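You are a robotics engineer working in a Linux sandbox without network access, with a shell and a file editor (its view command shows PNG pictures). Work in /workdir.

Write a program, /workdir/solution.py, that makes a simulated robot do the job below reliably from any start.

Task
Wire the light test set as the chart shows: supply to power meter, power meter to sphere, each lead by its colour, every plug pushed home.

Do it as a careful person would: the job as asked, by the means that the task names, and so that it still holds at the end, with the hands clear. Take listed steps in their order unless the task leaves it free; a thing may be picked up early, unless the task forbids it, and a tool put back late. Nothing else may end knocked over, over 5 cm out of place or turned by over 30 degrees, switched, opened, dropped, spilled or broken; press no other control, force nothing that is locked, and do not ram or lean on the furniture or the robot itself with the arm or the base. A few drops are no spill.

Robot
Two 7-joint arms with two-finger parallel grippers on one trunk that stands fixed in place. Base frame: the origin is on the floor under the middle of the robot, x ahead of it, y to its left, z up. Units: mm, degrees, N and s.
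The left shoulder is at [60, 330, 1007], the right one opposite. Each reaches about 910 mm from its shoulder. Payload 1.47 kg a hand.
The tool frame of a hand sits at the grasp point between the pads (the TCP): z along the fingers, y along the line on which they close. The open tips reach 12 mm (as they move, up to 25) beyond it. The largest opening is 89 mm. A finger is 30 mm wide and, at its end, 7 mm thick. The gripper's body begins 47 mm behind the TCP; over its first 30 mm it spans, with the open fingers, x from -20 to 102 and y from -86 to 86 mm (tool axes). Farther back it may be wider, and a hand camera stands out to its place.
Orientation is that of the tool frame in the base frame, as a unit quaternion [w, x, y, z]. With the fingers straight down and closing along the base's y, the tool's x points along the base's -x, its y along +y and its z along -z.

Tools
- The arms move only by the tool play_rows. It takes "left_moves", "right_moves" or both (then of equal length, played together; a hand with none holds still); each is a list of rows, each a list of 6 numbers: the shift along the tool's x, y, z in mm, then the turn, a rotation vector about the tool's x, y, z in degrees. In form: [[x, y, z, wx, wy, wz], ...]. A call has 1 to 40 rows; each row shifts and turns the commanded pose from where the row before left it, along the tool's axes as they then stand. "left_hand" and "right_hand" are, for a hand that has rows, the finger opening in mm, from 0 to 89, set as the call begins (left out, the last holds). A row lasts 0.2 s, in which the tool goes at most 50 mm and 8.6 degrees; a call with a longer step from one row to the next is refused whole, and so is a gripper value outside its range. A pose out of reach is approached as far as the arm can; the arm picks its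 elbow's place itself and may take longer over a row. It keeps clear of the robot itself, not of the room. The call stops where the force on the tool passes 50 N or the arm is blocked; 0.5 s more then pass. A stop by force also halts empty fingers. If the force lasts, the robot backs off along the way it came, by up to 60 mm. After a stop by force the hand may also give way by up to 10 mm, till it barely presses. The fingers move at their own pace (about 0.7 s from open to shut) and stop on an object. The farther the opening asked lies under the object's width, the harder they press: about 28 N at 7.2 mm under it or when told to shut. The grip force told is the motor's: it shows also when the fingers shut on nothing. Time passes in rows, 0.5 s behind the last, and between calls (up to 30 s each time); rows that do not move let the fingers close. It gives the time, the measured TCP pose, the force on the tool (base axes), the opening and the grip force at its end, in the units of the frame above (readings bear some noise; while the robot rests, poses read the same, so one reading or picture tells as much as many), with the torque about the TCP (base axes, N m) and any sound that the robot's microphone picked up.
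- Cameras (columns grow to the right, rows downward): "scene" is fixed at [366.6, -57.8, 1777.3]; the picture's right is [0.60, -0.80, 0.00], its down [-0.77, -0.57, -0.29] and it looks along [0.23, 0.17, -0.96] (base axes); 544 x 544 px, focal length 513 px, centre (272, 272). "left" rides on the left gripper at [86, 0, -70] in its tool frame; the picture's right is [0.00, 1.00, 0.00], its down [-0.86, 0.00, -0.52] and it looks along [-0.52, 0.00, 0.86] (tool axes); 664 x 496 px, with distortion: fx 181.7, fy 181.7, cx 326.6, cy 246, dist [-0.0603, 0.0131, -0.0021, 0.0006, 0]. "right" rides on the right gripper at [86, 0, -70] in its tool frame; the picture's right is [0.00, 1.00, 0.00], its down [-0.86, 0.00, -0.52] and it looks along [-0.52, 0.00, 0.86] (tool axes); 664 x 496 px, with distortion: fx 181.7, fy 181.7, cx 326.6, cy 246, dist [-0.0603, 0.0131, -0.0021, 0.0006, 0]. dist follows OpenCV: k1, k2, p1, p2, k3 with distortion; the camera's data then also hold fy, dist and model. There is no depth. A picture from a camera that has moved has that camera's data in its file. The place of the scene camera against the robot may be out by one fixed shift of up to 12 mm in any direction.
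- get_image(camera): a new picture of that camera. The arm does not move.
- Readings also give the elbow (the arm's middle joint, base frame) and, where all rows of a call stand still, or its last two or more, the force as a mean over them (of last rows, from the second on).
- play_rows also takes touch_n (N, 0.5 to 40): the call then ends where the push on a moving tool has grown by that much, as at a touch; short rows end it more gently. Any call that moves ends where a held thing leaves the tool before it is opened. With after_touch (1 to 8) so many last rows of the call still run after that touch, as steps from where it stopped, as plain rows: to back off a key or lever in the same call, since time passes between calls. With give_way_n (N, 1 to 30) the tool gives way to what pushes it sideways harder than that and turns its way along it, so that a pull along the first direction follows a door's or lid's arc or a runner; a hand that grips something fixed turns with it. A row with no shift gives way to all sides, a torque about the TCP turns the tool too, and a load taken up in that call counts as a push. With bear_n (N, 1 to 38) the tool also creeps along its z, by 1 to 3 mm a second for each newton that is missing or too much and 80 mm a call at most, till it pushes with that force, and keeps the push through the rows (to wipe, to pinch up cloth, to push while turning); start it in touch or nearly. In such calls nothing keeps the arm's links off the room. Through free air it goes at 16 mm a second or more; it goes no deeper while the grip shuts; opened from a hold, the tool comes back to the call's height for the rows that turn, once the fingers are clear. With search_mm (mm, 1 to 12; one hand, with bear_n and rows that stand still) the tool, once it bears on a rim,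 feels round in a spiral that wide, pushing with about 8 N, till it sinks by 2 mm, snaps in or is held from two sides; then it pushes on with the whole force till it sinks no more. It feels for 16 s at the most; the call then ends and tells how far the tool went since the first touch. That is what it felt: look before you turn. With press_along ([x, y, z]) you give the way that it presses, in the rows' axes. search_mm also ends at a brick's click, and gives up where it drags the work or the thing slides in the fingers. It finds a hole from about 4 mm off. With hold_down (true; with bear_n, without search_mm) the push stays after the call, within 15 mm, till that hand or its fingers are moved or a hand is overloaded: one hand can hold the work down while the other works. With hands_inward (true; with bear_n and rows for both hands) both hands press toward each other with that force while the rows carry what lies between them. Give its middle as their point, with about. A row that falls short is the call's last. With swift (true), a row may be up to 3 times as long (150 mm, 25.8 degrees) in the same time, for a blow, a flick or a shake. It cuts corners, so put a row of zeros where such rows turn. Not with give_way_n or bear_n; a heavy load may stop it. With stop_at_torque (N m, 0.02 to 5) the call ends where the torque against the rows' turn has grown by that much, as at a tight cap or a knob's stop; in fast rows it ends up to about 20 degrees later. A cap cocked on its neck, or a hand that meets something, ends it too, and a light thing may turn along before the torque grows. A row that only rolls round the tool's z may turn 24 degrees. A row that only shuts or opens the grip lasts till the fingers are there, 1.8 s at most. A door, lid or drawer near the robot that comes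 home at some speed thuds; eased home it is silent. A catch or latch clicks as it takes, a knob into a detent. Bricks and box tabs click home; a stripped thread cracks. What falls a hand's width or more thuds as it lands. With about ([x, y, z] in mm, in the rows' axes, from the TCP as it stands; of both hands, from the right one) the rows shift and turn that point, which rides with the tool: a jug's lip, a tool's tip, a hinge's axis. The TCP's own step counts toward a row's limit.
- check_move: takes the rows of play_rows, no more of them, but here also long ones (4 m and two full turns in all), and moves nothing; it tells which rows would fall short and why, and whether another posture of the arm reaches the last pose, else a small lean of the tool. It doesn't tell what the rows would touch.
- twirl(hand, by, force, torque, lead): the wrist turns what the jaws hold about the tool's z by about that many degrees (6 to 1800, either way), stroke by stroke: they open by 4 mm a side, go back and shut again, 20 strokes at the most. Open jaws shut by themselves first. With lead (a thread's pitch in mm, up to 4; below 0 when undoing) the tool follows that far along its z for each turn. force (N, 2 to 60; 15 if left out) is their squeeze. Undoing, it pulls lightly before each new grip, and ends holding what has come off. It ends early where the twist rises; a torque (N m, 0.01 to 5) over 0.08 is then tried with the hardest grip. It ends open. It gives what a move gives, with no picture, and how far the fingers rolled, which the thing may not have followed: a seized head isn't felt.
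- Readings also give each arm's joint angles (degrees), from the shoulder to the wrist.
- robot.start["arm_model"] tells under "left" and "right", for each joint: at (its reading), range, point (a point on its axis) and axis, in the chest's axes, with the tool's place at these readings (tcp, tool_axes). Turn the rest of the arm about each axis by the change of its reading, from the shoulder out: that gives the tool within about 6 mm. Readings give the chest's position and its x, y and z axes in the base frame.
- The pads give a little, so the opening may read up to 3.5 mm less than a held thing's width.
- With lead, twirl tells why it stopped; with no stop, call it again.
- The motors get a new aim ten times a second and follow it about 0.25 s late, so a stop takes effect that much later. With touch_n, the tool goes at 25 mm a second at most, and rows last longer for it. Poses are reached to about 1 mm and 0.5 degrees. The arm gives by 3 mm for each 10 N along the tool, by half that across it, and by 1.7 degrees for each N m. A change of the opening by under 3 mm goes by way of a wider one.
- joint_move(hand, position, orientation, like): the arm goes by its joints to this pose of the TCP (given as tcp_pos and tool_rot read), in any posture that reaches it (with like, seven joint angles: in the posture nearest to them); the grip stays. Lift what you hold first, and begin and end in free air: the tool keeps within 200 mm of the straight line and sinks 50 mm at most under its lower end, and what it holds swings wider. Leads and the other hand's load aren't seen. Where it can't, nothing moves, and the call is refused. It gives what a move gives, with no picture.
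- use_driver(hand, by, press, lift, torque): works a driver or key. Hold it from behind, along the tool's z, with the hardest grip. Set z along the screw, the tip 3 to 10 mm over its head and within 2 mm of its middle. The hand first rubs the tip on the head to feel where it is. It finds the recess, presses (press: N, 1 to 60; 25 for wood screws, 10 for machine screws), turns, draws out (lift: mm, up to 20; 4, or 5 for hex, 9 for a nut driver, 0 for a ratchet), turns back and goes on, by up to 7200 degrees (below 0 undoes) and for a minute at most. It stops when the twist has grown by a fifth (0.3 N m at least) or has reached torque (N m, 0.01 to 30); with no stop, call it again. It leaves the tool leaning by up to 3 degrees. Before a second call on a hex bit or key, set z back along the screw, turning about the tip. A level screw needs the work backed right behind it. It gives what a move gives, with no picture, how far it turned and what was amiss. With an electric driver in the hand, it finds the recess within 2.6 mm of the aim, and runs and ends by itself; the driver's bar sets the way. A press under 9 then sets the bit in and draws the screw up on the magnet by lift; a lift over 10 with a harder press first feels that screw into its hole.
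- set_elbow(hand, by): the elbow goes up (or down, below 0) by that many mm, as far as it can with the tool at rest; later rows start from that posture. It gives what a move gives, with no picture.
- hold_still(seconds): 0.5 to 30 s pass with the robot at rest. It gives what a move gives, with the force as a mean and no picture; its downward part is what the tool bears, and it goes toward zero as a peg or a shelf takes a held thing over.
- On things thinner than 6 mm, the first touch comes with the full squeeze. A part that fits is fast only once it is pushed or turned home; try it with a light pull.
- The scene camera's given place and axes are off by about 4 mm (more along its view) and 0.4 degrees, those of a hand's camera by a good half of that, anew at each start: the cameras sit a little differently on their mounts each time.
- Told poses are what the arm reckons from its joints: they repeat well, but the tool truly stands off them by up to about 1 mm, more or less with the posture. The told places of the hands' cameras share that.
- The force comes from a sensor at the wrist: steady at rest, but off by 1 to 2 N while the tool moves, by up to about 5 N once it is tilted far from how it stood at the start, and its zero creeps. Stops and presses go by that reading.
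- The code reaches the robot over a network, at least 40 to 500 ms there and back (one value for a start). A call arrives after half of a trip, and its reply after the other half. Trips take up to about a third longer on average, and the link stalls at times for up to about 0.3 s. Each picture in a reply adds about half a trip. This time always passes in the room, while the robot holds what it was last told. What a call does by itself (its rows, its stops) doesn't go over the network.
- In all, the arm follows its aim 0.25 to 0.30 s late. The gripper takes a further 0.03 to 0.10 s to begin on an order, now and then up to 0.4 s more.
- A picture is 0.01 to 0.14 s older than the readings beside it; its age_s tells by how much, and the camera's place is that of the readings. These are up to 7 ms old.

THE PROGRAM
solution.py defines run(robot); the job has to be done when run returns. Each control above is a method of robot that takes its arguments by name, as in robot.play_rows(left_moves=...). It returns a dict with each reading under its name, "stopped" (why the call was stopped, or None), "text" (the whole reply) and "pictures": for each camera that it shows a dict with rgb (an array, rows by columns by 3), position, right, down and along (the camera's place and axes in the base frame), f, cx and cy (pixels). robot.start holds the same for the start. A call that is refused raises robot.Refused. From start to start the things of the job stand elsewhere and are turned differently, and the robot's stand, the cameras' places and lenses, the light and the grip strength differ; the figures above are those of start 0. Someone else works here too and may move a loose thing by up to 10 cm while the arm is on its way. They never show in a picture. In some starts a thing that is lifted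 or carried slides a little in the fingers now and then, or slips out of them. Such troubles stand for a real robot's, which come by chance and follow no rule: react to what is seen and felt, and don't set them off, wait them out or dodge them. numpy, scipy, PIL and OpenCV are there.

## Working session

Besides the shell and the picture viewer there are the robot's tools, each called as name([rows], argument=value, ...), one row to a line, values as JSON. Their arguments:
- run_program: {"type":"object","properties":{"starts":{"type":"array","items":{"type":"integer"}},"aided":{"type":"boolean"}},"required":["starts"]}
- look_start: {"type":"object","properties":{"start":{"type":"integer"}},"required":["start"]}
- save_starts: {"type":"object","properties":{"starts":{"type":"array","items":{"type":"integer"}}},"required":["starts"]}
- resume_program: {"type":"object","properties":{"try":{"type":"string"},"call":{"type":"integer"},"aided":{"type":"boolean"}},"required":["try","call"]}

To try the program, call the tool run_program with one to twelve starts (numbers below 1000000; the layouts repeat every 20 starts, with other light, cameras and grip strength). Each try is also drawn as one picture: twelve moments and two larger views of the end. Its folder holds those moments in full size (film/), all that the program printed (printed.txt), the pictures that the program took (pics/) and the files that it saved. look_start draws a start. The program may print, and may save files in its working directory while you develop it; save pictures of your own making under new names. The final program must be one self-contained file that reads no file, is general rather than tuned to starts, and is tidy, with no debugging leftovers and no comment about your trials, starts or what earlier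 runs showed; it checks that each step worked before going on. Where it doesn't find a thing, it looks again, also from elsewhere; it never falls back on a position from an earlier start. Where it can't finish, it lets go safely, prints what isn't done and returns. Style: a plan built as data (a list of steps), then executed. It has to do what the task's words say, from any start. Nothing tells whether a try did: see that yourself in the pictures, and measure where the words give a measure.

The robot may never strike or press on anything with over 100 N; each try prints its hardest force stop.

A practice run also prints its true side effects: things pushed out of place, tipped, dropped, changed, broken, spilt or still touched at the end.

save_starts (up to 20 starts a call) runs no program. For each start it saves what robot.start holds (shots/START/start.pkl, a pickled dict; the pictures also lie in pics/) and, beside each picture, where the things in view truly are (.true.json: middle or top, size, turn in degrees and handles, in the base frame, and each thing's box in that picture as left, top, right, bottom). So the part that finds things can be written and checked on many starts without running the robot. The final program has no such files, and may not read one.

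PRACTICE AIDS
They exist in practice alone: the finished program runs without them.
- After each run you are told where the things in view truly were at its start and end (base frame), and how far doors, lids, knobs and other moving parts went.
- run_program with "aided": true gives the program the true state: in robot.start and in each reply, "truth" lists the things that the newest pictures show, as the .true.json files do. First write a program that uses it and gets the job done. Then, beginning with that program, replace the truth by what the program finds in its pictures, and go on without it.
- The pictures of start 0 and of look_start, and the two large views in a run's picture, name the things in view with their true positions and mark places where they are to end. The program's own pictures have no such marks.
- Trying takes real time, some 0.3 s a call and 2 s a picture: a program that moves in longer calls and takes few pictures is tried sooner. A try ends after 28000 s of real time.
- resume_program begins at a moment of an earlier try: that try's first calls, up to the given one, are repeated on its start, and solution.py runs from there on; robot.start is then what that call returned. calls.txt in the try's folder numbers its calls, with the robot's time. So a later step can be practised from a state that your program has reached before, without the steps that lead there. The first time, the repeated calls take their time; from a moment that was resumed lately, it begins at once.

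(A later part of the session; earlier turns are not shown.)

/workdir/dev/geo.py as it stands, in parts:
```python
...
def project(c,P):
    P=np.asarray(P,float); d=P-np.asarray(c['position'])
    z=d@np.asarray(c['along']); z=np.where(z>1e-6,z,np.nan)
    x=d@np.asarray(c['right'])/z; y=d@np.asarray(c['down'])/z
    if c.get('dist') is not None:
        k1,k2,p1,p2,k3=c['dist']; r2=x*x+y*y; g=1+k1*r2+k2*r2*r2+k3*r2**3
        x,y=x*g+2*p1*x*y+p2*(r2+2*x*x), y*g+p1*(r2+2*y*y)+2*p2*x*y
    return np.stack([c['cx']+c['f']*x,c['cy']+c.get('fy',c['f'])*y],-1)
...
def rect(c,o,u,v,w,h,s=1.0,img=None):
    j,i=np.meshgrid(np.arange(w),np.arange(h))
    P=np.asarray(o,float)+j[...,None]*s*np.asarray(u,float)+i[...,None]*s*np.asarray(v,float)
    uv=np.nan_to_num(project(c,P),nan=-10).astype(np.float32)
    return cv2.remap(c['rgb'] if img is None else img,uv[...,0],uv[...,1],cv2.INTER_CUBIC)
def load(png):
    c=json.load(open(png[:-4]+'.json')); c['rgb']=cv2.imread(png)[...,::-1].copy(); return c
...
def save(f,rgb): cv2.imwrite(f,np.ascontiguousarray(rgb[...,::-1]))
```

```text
start 16: the program ran to its end; ended at 26 s after 19 calls; force stops 0; side effects: none; picture: runs/005_start16/film.png
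truly, at the start (base frame, mm): red lead middle [488.0, 290.0, 742.0]; red plug middle [603.0, 334.0, 747.0], turned -92.0 degrees; red plug middle [599.0, 262.0, 747.0], turned -76.0 degrees; black lead middle [536.0, 180.0, 742.0]; black plug middle [661.0, 182.0, 747.0], turned -113.0 degrees; black plug middle [621.0, 91.0, 747.0], turned -113.0 degrees; yellow lead middle [480.0, 45.0, 742.0]; yellow plug middle [603.0, 28.0, 747.0], turned -122.0 degrees; yellow plug middle [550.0, -57.0, 747.0], turned -122.0 degrees; blue lead middle [490.0, -248.0, 742.0]; blue plug middle [587.0, -171.0, 747.0], turned -75.0 degrees; blue plug middle [613.0, -268.0, 747.0], turned -75.0 degrees
truly, at the end (base frame, mm): red lead middle [488.0, 290.0, 742.0]; red plug middle [603.0, 334.0, 747.0], turned -92.0 degrees; red plug middle [599.0, 262.0, 747.0], turned -76.0 degrees; black lead middle [536.0, 180.0, 742.0]; black plug middle [661.0, 182.0, 747.0], turned -113.0 degrees; black plug middle [621.0, 91.0, 747.0], turned -113.0 degrees; yellow lead middle [480.0, 45.0, 742.0]; yellow plug middle [603.0, 28.0, 747.0], turned -122.0 degrees; yellow plug middle [550.0, -57.0, 747.0], turned -122.0 degrees; blue lead middle [490.0, -248.0, 742.0]; blue plug middle [587.0, -171.0, 747.0], turned -75.0 degrees; blue plug middle [613.0, -268.0, 747.0], turned -75.0 degrees
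go right [ 400. -400. 1000.] -> [ 399.9 -400.2 1000.3] err [-0.1 -0.2  0.3] [0.   0.11 0.11] F [0.1, 0.0, 0.0] T [-0.01, 0.01, 0.0] w 88.8 0.1 stop None pics [] t 1.9 J [61.2, -51.2, -53.4, 132.5, -38.8, 85.4, -155.3]
go left [470. 150. 950.] -> [469.5 150.4 949.8] err [-0.5  0.4 -0.2] [-0.08  0.2  -0.14] F [0.8, -0.1, -0.2] T [0.01, 0.09, 0.01] w 88.8 0.0 stop None pics [] t 4.1 J [41.4, -17.9, -15.1, 147.0, -38.5, 28.1, -123.4]
go left [644.62 200.12 900.  ] -> [644.4 200.1 899.9] err [-0.23 -0.03 -0.1 ] [ 0.    0.   -0.11] F [-0.2, -0.1, 0.0] T [0.01, -0.03, 0.0] w 88.8 0.1 stop None pics [] t 6.2 J [31.6, 30.2, -24.1, 89.9, 13.4, 62.8, -175.8]
go left [587.36 259.1  824.65] -> [586.4 259.  824.7] err [-0.96 -0.1   0.05] [-0.07  0.05 -0.05] F [0.5, -0.2, 0.1] T [0.03, 0.08, 0.0] w 27.6 0.1 stop None pics [] t 7.9 J [36.6, 20.0, -28.4, 122.5, 10.4, 31.0, -164.2]
go left [649.96 186.69 824.65] -> [649.3 186.6 825. ] err [-0.66 -0.09  0.35] [0.16 0.01 0.08] F [0.2, 0.0, -0.1] T [0.0, 0.03, -0.01] w 27.6 0.1 stop None pics [] t 10.1 J [-13.4, 33.2, 30.0, 103.9, -22.7, 38.7, -175.2]
go left [ 400.  400. 1000.] -> [ 399.4  399.8 1000. ] err [-0.6 -0.2  0. ] [ 0.11 -0.23 -0.23] F [0.0, -0.2, 0.2] T [0.02, -0.01, 0.0] w 88.3 0.0 stop None pics [] t 12.8 J [-127.7, 43.7, 130.6, 133.8, -32.3, 79.7, -161.7]
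go right [ 470. -150.  950.] -> [ 469.4 -150.   949.6] err [-0.6  0.  -0.4] [0.05 0.09 0.25] F [1.6, -0.1, -0.5] T [0.01, 0.17, 0.01] w 88.8 0.1 stop None pics [] t 15.2 J [75.2, -24.8, -46.3, 144.8, -56.4, 37.8, -111.1]
go right [644.62 -99.88 900.  ] -> [ 644.3 -100.   899.6] err [-0.33 -0.12 -0.4 ] [0.   0.34 0.34] F [-0.2, -0.2, 0.1] T [0.03, -0.03, 0.01] w 88.8 0.0 stop None pics [] t 17.5 J [50.8, 42.1, -43.0, 78.8, 29.1, 70.6, -174.8]
go right [539.83 -50.64 824.65] -> [539.5 -51.3 824.5] err [-0.33 -0.66 -0.15] [0.01 0.09 0.18] F [0.4, 0.1, -0.1] T [-0.02, 0.05, -0.01] w 27.6 0.0 stop None pics [] t 19.6 J [82.2, 38.0, -55.1, 110.7, 30.7, 45.1, -135.3]
go right [ 575.41 -174.1   824.65] -> [ 575.3 -173.9  824.9] err [-0.11  0.2   0.25] [-0.07  0.16  0.1 ] F [0.3, -0.2, -0.3] T [0.02, 0.04, 0.0] w 27.6 0.3 stop None pics [] t 21.9 J [11.4, 18.5, 5.5, 121.7, -4.0, 30.0, -175.3]
go right [ 400. -400. 1000.] -> [ 400.6 -400.3 1000.1] err [ 0.6 -0.3  0.1] [-0.23 -0.34  0.23] F [0.1, -0.3, -0.1] T [0.03, 0.01, 0.0] w 88.3 0.0 stop None pics [] t 25.8 J [-127.7, 43.4, 130.5, 133.7, -32.3, 79.5, -161.8]

start 17: the program ran to its end; ended at 26 s after 19 calls; force stops 0; side effects: none; picture: runs/005_start17/film.png
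truly, at the start (base frame, mm): red lead middle [369.0, 192.0, 742.0]; red plug middle [487.0, 227.0, 747.0], turned -97.0 degrees; red plug middle [476.0, 127.0, 747.0], turned -98.0 degrees; black lead middle [471.0, 109.0, 742.0]; black plug middle [595.0, 97.0, 747.0], turned -119.0 degrees; black plug middle [546.0, 10.0, 747.0], turned -119.0 degrees; yellow lead middle [434.0, -143.0, 743.0]; yellow plug middle [554.0, -111.0, 747.0], turned -99.0 degrees; yellow plug middle [538.0, -210.0, 747.0], turned -98.0 degrees; blue lead middle [422.0, -240.0, 743.0]; blue plug middle [543.0, -254.0, 747.0], turned -124.0 degrees; blue plug middle [493.0, -344.0, 747.0], turned -121.0 degrees
truly, at the end (base frame, mm): red lead middle [369.0, 192.0, 742.0]; red plug middle [487.0, 227.0, 747.0], turned -97.0 degrees; red plug middle [476.0, 127.0, 747.0], turned -98.0 degrees; black lead middle [471.0, 109.0, 742.0]; black plug middle [595.0, 97.0, 747.0], turned -119.0 degrees; black plug middle [546.0, 10.0, 747.0], turned -119.0 degrees; yellow lead middle [434.0, -143.0, 743.0]; yellow plug middle [554.0, -111.0, 747.0], turned -99.0 degrees; yellow plug middle [538.0, -210.0, 747.0], turned -98.0 degrees; blue lead middle [422.0, -240.0, 743.0]; blue plug middle [543.0, -254.0, 747.0], turned -124.0 degrees; blue plug middle [493.0, -344.0, 747.0], turned -121.0 degrees
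go right [ 400. -400. 1000.] -> [ 399.4 -399.8 1000.3] err [-0.6  0.2  0.3] [0.11 0.11 0.11] F [-0.1, 0.1, 0.0] T [0.0, -0.02, -0.01] w 88.7 0.0 stop None pics [] t 2.1 J [49.7, -41.4, -48.2, 133.8, -30.1, 78.6, -163.7]
go left [470. 150. 950.] -> [469.7 149.7 949.9] err [-0.3 -0.3 -0.1] [ 0.06 -0.13 -0.22] F [0.1, 0.5, 0.6] T [-0.06, 0.05, -0.04] w 88.7 0.0 stop None pics [] t 4.2 J [35.9, -17.6, -9.6, 147.4, -36.2, 26.9, -124.9]
go left [569.    92.75 900.  ] -> [569.3  92.7 899.9] err [ 0.3  -0.05 -0.1 ] [-0.11  0.   -0.11] F [0.0, 0.5, 0.0] T [-0.07, 0.01, 0.0] w 88.7 0.1 stop None pics [] t 6.5 J [37.4, 21.5, -14.2, 100.9, 6.2, 58.3, -159.2]
go left [464.12 128.67 824.65] -> [463.7 127.9 824.8] err [-0.42 -0.77  0.15] [0.02 0.22 0.06] F [0.5, 0.4, -0.1] T [-0.06, 0.09, -0.01] w 27.6 0.1 stop None pics [] t 8.7 J [41.0, 5.3, -13.6, 140.2, -4.8, 25.4, -156.2]
go left [584.51 102.81 824.65] -> [584.4 102.5 825.1] err [-0.11 -0.31  0.45] [-0.12  0.08  0.05] F [0.0, 0.6, -0.2] T [-0.08, 0.01, -0.02] w 27.6 0.1 stop None pics [] t 10.9 J [0.9, 25.6, 23.4, 113.5, -15.2, 33.7, -175.5]
go left [ 400.  400. 1000.] -> [ 399.7  399.3 1000.1] err [-0.3 -0.7  0.1] [-0.34 -0.23 -0.23] F [0.1, 0.3, 0.1] T [-0.04, 0.02, -0.01] w 88.7 0.0 stop None pics [] t 14.1 J [-125.5, 45.5, 129.4, 133.6, -33.7, 80.7, -160.2]
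go right [ 470. -150.  950.] -> [ 469.6 -149.9  950.2] err [-0.4  0.1  0.2] [ 0.14  0.09 -0.08] F [-0.5, -0.5, 0.2] T [0.06, -0.05, 0.04] w 88.7 0.0 stop None pics [] t 16.6 J [54.0, -19.3, -27.1, 146.2, -45.0, 30.9, -118.5]
go right [ 569.   -207.25  900.  ] -> [ 569.1 -207.7  900.4] err [ 0.1  -0.45  0.4 ] [ 0.11  0.   -0.23] F [0.1, 0.0, 0.1] T [0.01, 0.01, 0.01] w 88.7 0.0 stop None pics [] t 18.9 J [47.1, 17.2, -36.7, 110.4, 12.4, 56.2, -175.0]
go right [ 526.12 -208.33  824.65] -> [ 525.6 -208.4  825.4] err [-0.52 -0.07  0.75] [ 0.16  0.33 -0.16] F [-0.1, -0.2, 0.3] T [0.04, 0.0, 0.0] w 27.6 0.1 stop None pics [] t 21.0 J [53.3, 12.4, -37.2, 133.6, 7.3, 27.8, -160.7]
go right [ 533.06 -247.29  824.65] -> [ 533.1 -247.4  825.1] err [ 0.04 -0.11  0.45] [0.05 0.03 0.15] F [0.0, 0.0, 0.2] T [0.01, 0.0, 0.0] w 27.6 0.1 stop None pics [] t 23.2 J [57.9, 15.2, -45.7, 132.0, 6.8, 30.7, -137.9]
go right [ 400. -400. 1000.] -> [ 399.  -400.7  999.7] err [-1.  -0.7 -0.3] [ 0.34 -0.11 -0.23] F [-0.3, 0.1, 0.5] T [-0.02, -0.03, 0.0] w 88.3 0.1 stop None pics [] t 25.7 J [45.8, -39.3, -46.0, 134.3, -27.6, 76.8, -165.9]

start 18: the program ran to its end; ended at 26 s after 19 calls; force stops 0; side effects: none; picture: runs/005_start18/film.png
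truly, at the start (base frame, mm): red lead middle [506.0, 162.0, 742.0]; red plug middle [620.0, 213.0, 747.0], turned -90.0 degrees; red plug middle [620.0, 113.0, 747.0], turned -90.0 degrees; black lead middle [447.0, 62.0, 744.0]; black plug middle [572.0, 57.0, 747.0], turned -116.0 degrees; black plug middle [525.0, -35.0, 747.0], turned -117.0 degrees; yellow lead middle [483.0, -47.0, 742.0]; yellow plug middle [605.0, -56.0, 747.0], turned -119.0 degrees; yellow plug middle [560.0, -145.0, 747.0], turned -119.0 degrees; blue lead middle [398.0, -273.0, 742.0]; blue plug middle [522.0, -272.0, 747.0], turned -114.0 degrees; blue plug middle [482.0, -364.0, 747.0], turned -114.0 degrees
truly, at the end (base frame, mm): red lead middle [506.0, 162.0, 742.0]; red plug middle [620.0, 213.0, 747.0], turned -90.0 degrees; red plug middle [620.0, 113.0, 747.0], turned -90.0 degrees; black lead middle [447.0, 62.0, 744.0]; black plug middle [572.0, 57.0, 747.0], turned -116.0 degrees; black plug middle [525.0, -35.0, 747.0], turned -117.0 degrees; yellow lead middle [483.0, -47.0, 742.0]; yellow plug middle [605.0, -56.0, 747.0], turned -119.0 degrees; yellow plug middle [560.0, -145.0, 747.0], turned -119.0 degrees; blue lead middle [398.0, -273.0, 742.0]; blue plug middle [522.0, -272.0, 747.0], turned -114.0 degrees; blue plug middle [482.0, -364.0, 747.0], turned -114.0 degrees
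go right [ 400. -400. 1000.] -> [ 400.  -399.9  999.3] err [ 0.   0.1 -0.7] [0.11 0.   0.  ] F [0.2, 0.2, -0.2] T [-0.03, 0.02, -0.01] w 88.7 0.1 stop None pics [] t 1.7 J [62.7, -52.7, -54.0, 132.5, -40.1, 86.3, -154.0]
go left [470. 150. 950.] -> [470.  150.2 950.1] err [0.  0.2 0.1] [-0.11 -0.13 -0.03] F [0.3, -0.3, -0.4] T [0.03, 0.03, 0.0] w 88.7 0.1 stop None pics [] t 3.6 J [19.1, -17.8, 7.1, 148.2, -26.5, 24.4, -131.7]
go left [603.25  88.88 900.  ] -> [603.6  88.8 900.4] err [ 0.35 -0.08  0.4 ] [-0.23 -0.23  0.11] F [0.1, -0.1, 0.3] T [0.02, 0.02, 0.0] w 88.7 0.1 stop None pics [] t 5.9 J [20.3, 27.2, 4.4, 91.6, -2.2, 61.0, -154.6]
go left [608.01 113.   824.65] -> [607.4 113.  824.7] err [-0.61  0.    0.05] [ 0.1  -0.1   0.12] F [0.4, -0.2, -0.3] T [0.04, 0.05, 0.01] w 27.5 0.0 stop None pics [] t 7.7 J [20.7, 26.7, 2.0, 108.6, -8.4, 35.7, -151.0]
go left [561.22  62.26 824.65] -> [560.8  62.5 824.7] err [-0.42  0.24  0.05] [-0.04 -0.01 -0.12] F [0.0, 0.0, -0.2] T [0.0, 0.0, -0.01] w 27.5 0.0 stop None pics [] t 10.0 J [17.3, 23.4, 11.3, 114.7, -8.7, 32.6, -171.9]
go left [ 400.  400. 1000.] -> [400.7 399.6 999.4] err [ 0.7 -0.4 -0.6] [ 0.   -0.11 -0.11] F [0.2, -0.3, 0.3] T [0.04, 0.03, 0.0] w 88.4 0.1 stop None pics [] t 14.8 J [-127.1, 43.7, 130.1, 133.6, -32.5, 79.8, -161.3]
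go right [ 470. -150.  950.] -> [ 469.5 -149.9  950. ] err [-0.5  0.1  0. ] [0.27 0.2  0.31] F [0.0, 0.2, 0.0] T [-0.03, 0.0, -0.02] w 88.7 0.1 stop None pics [] t 17.4 J [78.1, -26.2, -48.9, 144.6, -57.9, 39.0, -110.3]
go right [ 603.25 -211.12  900.  ] -> [ 603.3 -210.7  899.9] err [ 0.05  0.43 -0.1 ] [ 0.23 -0.23  0.11] F [0.1, 0.3, 0.0] T [-0.05, 0.01, 0.0] w 88.7 0.1 stop None pics [] t 19.9 J [142.8, -34.0, -119.7, 101.1, -32.5, 64.1, -146.5]
go right [ 511.04 -267.12  824.65] -> [ 511.1 -266.8  824.6] err [ 0.06  0.32 -0.05] [ 0.1  -0.1   0.15] F [0.0, 0.0, 0.1] T [0.01, 0.0, 0.01] w 27.5 0.0 stop None pics [] t 22.2 J [127.6, -13.5, -119.1, 137.1, -33.3, 31.7, -121.4]
go right [ 471.04 -359.12  824.65] -> [ 471.7 -359.1  824.7] err [0.66 0.02 0.05] [0.12 0.01 0.15] F [-0.1, 0.1, -0.1] T [-0.01, -0.03, 0.0] w 27.5 0.1 stop None pics [] t 24.2 J [105.0, 3.8, -107.5, 148.2, 0.1, 23.6, -158.4]
go right [ 400. -400. 1000.] -> [ 434.9 -378.8  914.3] err [ 34.9  21.2 -85.7] [ -1.15  -4.94 -11.94] F [0.0, 0.2, -0.1] T [-0.03, 0.02, 0.0] w 88.4 0.2 stop None pics [] t 25.9 J [167.9, 17.3, -174.9, 145.1, 0.5, 47.3, -175.6]

start 19: the program ran to its end; ended at 28 s after 19 calls; force stops 0; side effects: none; picture: runs/005_start19/film.png
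truly, at the start (base frame, mm): red lead middle [321.0, 150.0, 742.0]; red plug middle [402.0, 244.0, 747.0], turned -64.0 degrees; red plug middle [445.0, 154.0, 747.0], turned -66.0 degrees; black lead middle [419.0, 145.0, 743.0]; black plug middle [543.0, 166.0, 747.0], turned -103.0 degrees; black plug middle [517.0, 69.0, 747.0], turned -106.0 degrees; yellow lead middle [383.0, -43.0, 742.0]; yellow plug middle [496.0, 7.0, 747.0], turned -90.0 degrees; yellow plug middle [496.0, -93.0, 747.0], turned -90.0 degrees; blue lead middle [392.0, -271.0, 742.0]; blue plug middle [483.0, -187.0, 747.0], turned -71.0 degrees; blue plug middle [515.0, -281.0, 747.0], turned -71.0 degrees
truly, at the end (base frame, mm): red lead middle [321.0, 150.0, 742.0]; red plug middle [402.0, 244.0, 747.0], turned -64.0 degrees; red plug middle [445.0, 154.0, 747.0], turned -66.0 degrees; black lead middle [419.0, 145.0, 743.0]; black plug middle [543.0, 166.0, 747.0], turned -103.0 degrees; black plug middle [517.0, 69.0, 747.0], turned -106.0 degrees; yellow lead middle [383.0, -43.0, 742.0]; yellow plug middle [496.0, 7.0, 747.0], turned -90.0 degrees; yellow plug middle [496.0, -93.0, 747.0], turned -90.0 degrees; blue lead middle [392.0, -271.0, 742.0]; blue plug middle [483.0, -187.0, 747.0], turned -71.0 degrees; blue plug middle [515.0, -281.0, 747.0], turned -71.0 degrees
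go right [ 400. -400. 1000.] -> [ 398.6 -399.9  999.2] err [-1.4  0.1 -0.8] [0.23 0.   0.11] F [-0.2, 0.5, -0.1] T [-0.06, -0.03, 0.01] w 88.9 0.0 stop None pics [] t 2.0 J [51.2, -43.0, -49.0, 134.0, -31.4, 79.2, -162.5]
go left [470. 150. 950.] -> [470.2 150.1 950.2] err [0.2 0.1 0.2] [ 0.17 -0.02 -0.19] F [0.2, 0.2, 0.2] T [-0.02, 0.05, 0.0] w 88.9 0.1 stop None pics [] t 4.3 J [73.7, -24.1, -45.0, 144.8, -55.7, 37.2, -111.6]
go left [527.12 159.88 900.  ] -> [527.5 159.6 900. ] err [ 0.38 -0.28  0.  ] [ 0.23 -0.23  0.  ] F [0.0, -0.1, -0.2] T [0.01, 0.0, 0.01] w 88.9 0.1 stop None pics [] t 6.6 J [77.7, 18.6, -61.9, 116.5, 19.6, 55.9, -174.1]
go left [434.04 149.12 824.65] -> [433.9 149.5 824.3] err [-0.14  0.38 -0.35] [-0.13 -0.   -0.01] F [0.1, -0.1, -0.1] T [0.01, 0.02, 0.0] w 27.7 0.0 stop None pics [] t 8.8 J [100.5, 2.3, -72.3, 144.8, -11.8, 28.8, -117.6]
go left [531.31 168.7  824.65] -> [531.6 169.2 824.3] err [ 0.29  0.5  -0.35] [-0.13  0.09  0.08] F [-0.2, -0.1, -0.1] T [0.02, -0.03, 0.0] w 27.7 0.1 stop None pics [] t 11.3 J [30.1, 12.5, -10.9, 130.9, 2.8, 26.8, -175.6]
go left [ 400.  400. 1000.] -> [399.8 399.8 999.8] err [-0.2 -0.2 -0.2] [-0.23  0.   -0.11] F [0.0, 0.1, -0.3] T [-0.03, 0.01, 0.01] w 88.9 0.1 stop None pics [] t 14.5 J [29.0, -31.2, -34.0, 135.2, -17.5, 72.3, -175.5]
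go right [ 470. -150.  950.] -> [ 469.1 -149.8  949.8] err [-0.9  0.2 -0.2] [ 0.14 -0.02 -0.08] F [-0.7, -1.2, 0.2] T [0.14, -0.08, 0.07] w 88.9 0.1 stop None pics [] t 17.0 J [57.4, -19.9, -30.3, 146.1, -46.9, 31.6, -117.2]
go right [ 527.12 -140.12  900.  ] -> [ 526.7 -140.2  899.6] err [-0.42 -0.07 -0.4 ] [0.11 0.11 0.  ] F [0.6, -0.1, 0.1] T [0.01, 0.08, 0.02] w 88.9 0.0 stop None pics [] t 19.4 J [62.8, 14.4, -43.3, 115.1, 12.1, 55.1, -166.6]
go right [484.01 -93.   824.65] -> [483.4 -93.9 824.4] err [-0.61 -0.9  -0.25] [ 0.24  0.02 -0.09] F [-0.1, -0.3, 0.3] T [0.04, -0.01, 0.01] w 27.7 0.0 stop None pics [] t 21.4 J [73.5, 14.6, -42.6, 132.5, 9.7, 28.4, -155.6]
go right [ 471.66 -190.9   824.65] -> [ 470.8 -190.5  825. ] err [-0.86  0.4   0.35] [ 0.13 -0.34 -0.04] F [0.0, 0.3, -0.1] T [-0.04, 0.0, -0.01] w 27.7 0.1 stop None pics [] t 25.2 J [-67.2, 25.9, 83.3, 141.4, -48.4, 33.8, -145.4]
go right [ 400. -400. 1000.] -> [ 398.8 -399.9 1000. ] err [-1.2  0.1  0. ] [ 0.11 -0.34 -0.11] F [-0.2, -0.5, -0.4] T [0.06, -0.02, 0.0] w 88.6 0.0 stop None pics [] t 27.8 J [-121.2, 49.9, 127.6, 133.4, -37.6, 83.6, -156.4]
```

```bash
cd /workdir/dev; cat >> geo.py <<'E'
import glob
def dataset(pat='/workdir/runs/005_start*'):
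    out={}
    for d in sorted(glob.glob(pat),key=lambda s:int(s.split('start')[-1])):
        D=pickle.load(open(d+'/data.pkl','rb'))
        for c in D: c['rgb']=cv2.imdecode(c['rgb'],1)
        out[int(d.split('start')[-1])]=D
    return out
def grid(ims,cols):
    h=max(i.shape[0] for i in ims); w=max(i.shape[1] for i in ims); rows=(len(ims)+cols-1)//cols
    M=np.zeros((rows*h,cols*w,3),np.uint8)
    for k,i in enumerate(ims): M[(k//cols)*h:(k//cols)*h+i.shape[0],(k%cols)*w:(k%cols)*w+i.shape[1]]=i if i.ndim==3 else i[...,None]
    return M
E
python3 - <<'E'
from geo import *
D=dataset()
ims=[]
for s in (0,8,10,17,18):
    for k in (0,1,3,6):
        ims.append(cv2.resize(D[s][k]['rgb'][:390][::-1,::-1],None,fx=.72,fy=.72,interpolation=cv2.INTER_AREA))
save('m1.png',grid(ims,4))
E
```

```text
(no output)
```

View /workdir/dev/m1.png

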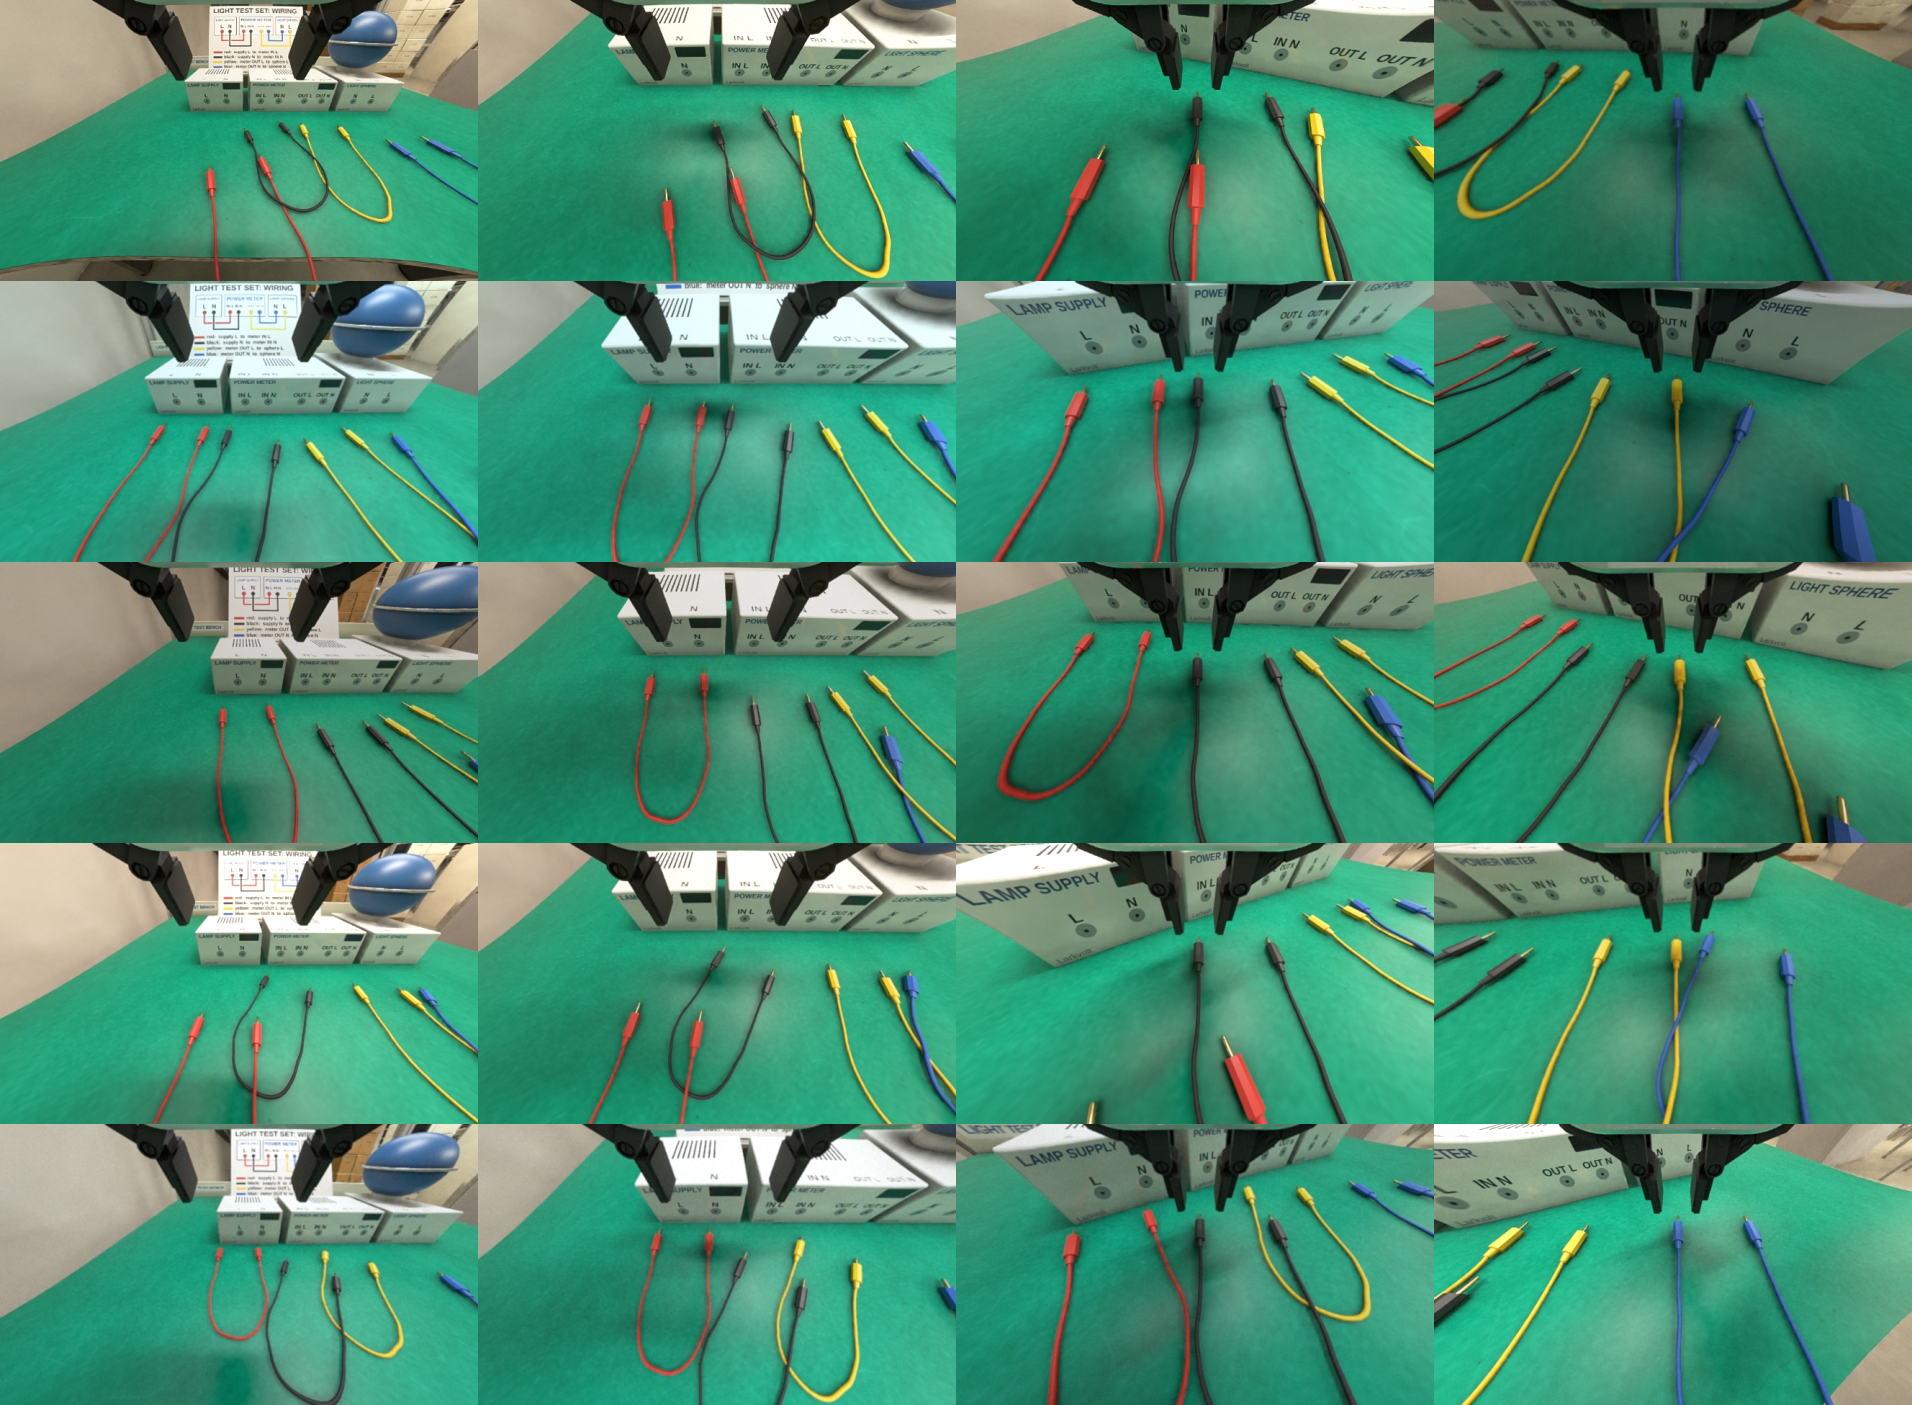

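```bash
cd /workdir/dev; python3 - <<'E'
from geo import *
np.set_printoptions(precision=2,suppress=True,linewidth=200)
D=dataset()
ims=[]; cols={}; tab=[]
for s in D:
    for c in D[s]:
        if c['tag']=='survey': continue
        for t in c['truth']:
            if 'plug' not in t['name']: continue
            p=np.array(t['centre']); d=p-c['position']; a=np.radians(t['yaw']+90); ax=np.array([np.cos(a),np.sin(a),0]); n=np.array([-ax[1],ax[0],0])
            uv=project(c,p+np.arange(-10,11,5)[:,None]*ax)
            if not(np.all(uv>3) and np.all(uv[:,0]<660) and np.all(uv[:,1]<250)): continue
            if np.linalg.norm(d)<300:
                cols.setdefault(t['name'],[]).append(np.median(c['rgb'][uv[:,1].round().astype(int),uv[:,0].round().astype(int)],0))
            if abs(d@ax)<15 and np.linalg.norm(d)<190:
                im=rect(c,p-45*ax+25*n,ax,-n,450,250,0.2)
                for k in range(-40,41,10): cv2.line(im,((k+45)*5,0),((k+45)*5,60),(255,255,255),1)
                ims.append(im)
        px=c['rgb'][:200].reshape(-1,3).astype(float); g=px[(px[:,1]>px[:,0]*1.15)&(px[:,1]>px[:,2]*1.05)]
        f=np.log((g[:,[0,2]]+10)/(g[:,[1]]+10)); tab.append(np.r_[np.percentile(f[:,0],[1,50,99]),np.percentile(f[:,1],[1,50,99]),np.percentile(g[:,1],[1,50,99])])
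for k,v in cols.items():
    v=np.array(v); f=np.log((v[:,[0,2]]+10)/(v[:,[1]]+10))
    print(k,len(v),np.percentile(v,[0,50,100],axis=0).T.round().tolist(),np.percentile(f,[0,5,50,95,100],axis=0).T)
print(np.percentile(tab,[0,50,100],axis=0))
print(len(ims)); save('m1.png',grid(ims[:12],4))
E
```

```text
red plug 54 [[139.0, 196.0, 253.0], [41.0, 72.0, 114.0], [30.0, 60.0, 112.0]] [[ 0.66  0.69  0.92  1.06  1.07]
 [-0.29 -0.23 -0.13 -0.05 -0.02]]
black plug 59 [[38.0, 74.0, 126.0], [39.0, 76.0, 121.0], [36.0, 72.0, 114.0]] [[-0.12 -0.1   0.02  0.07  0.08]
 [-0.13 -0.09 -0.04  0.01  0.03]]
yellow plug 68 [[101.0, 224.0, 255.0], [113.0, 200.0, 255.0], [16.0, 76.0, 131.0]] [[-0.1   0.    0.11  0.23  0.24]
 [-1.55 -1.42 -0.88 -0.66 -0.57]]
blue plug 50 [[27.0, 67.0, 126.0], [58.0, 100.0, 150.0], [101.0, 169.0, 241.0]] [[-0.61 -0.56 -0.37 -0.22 -0.16]
 [ 0.33  0.35  0.45  0.55  0.56]]
[[ -2.02  -1.24  -0.59  -0.48  -0.29  -0.21  34.   102.   124.  ]
 [ -1.6   -1.08  -0.34  -0.33  -0.26  -0.17  73.5  147.   174.  ]
 [ -1.36  -0.92  -0.21  -0.22  -0.19  -0.11 128.   180.   205.  ]]
3
```

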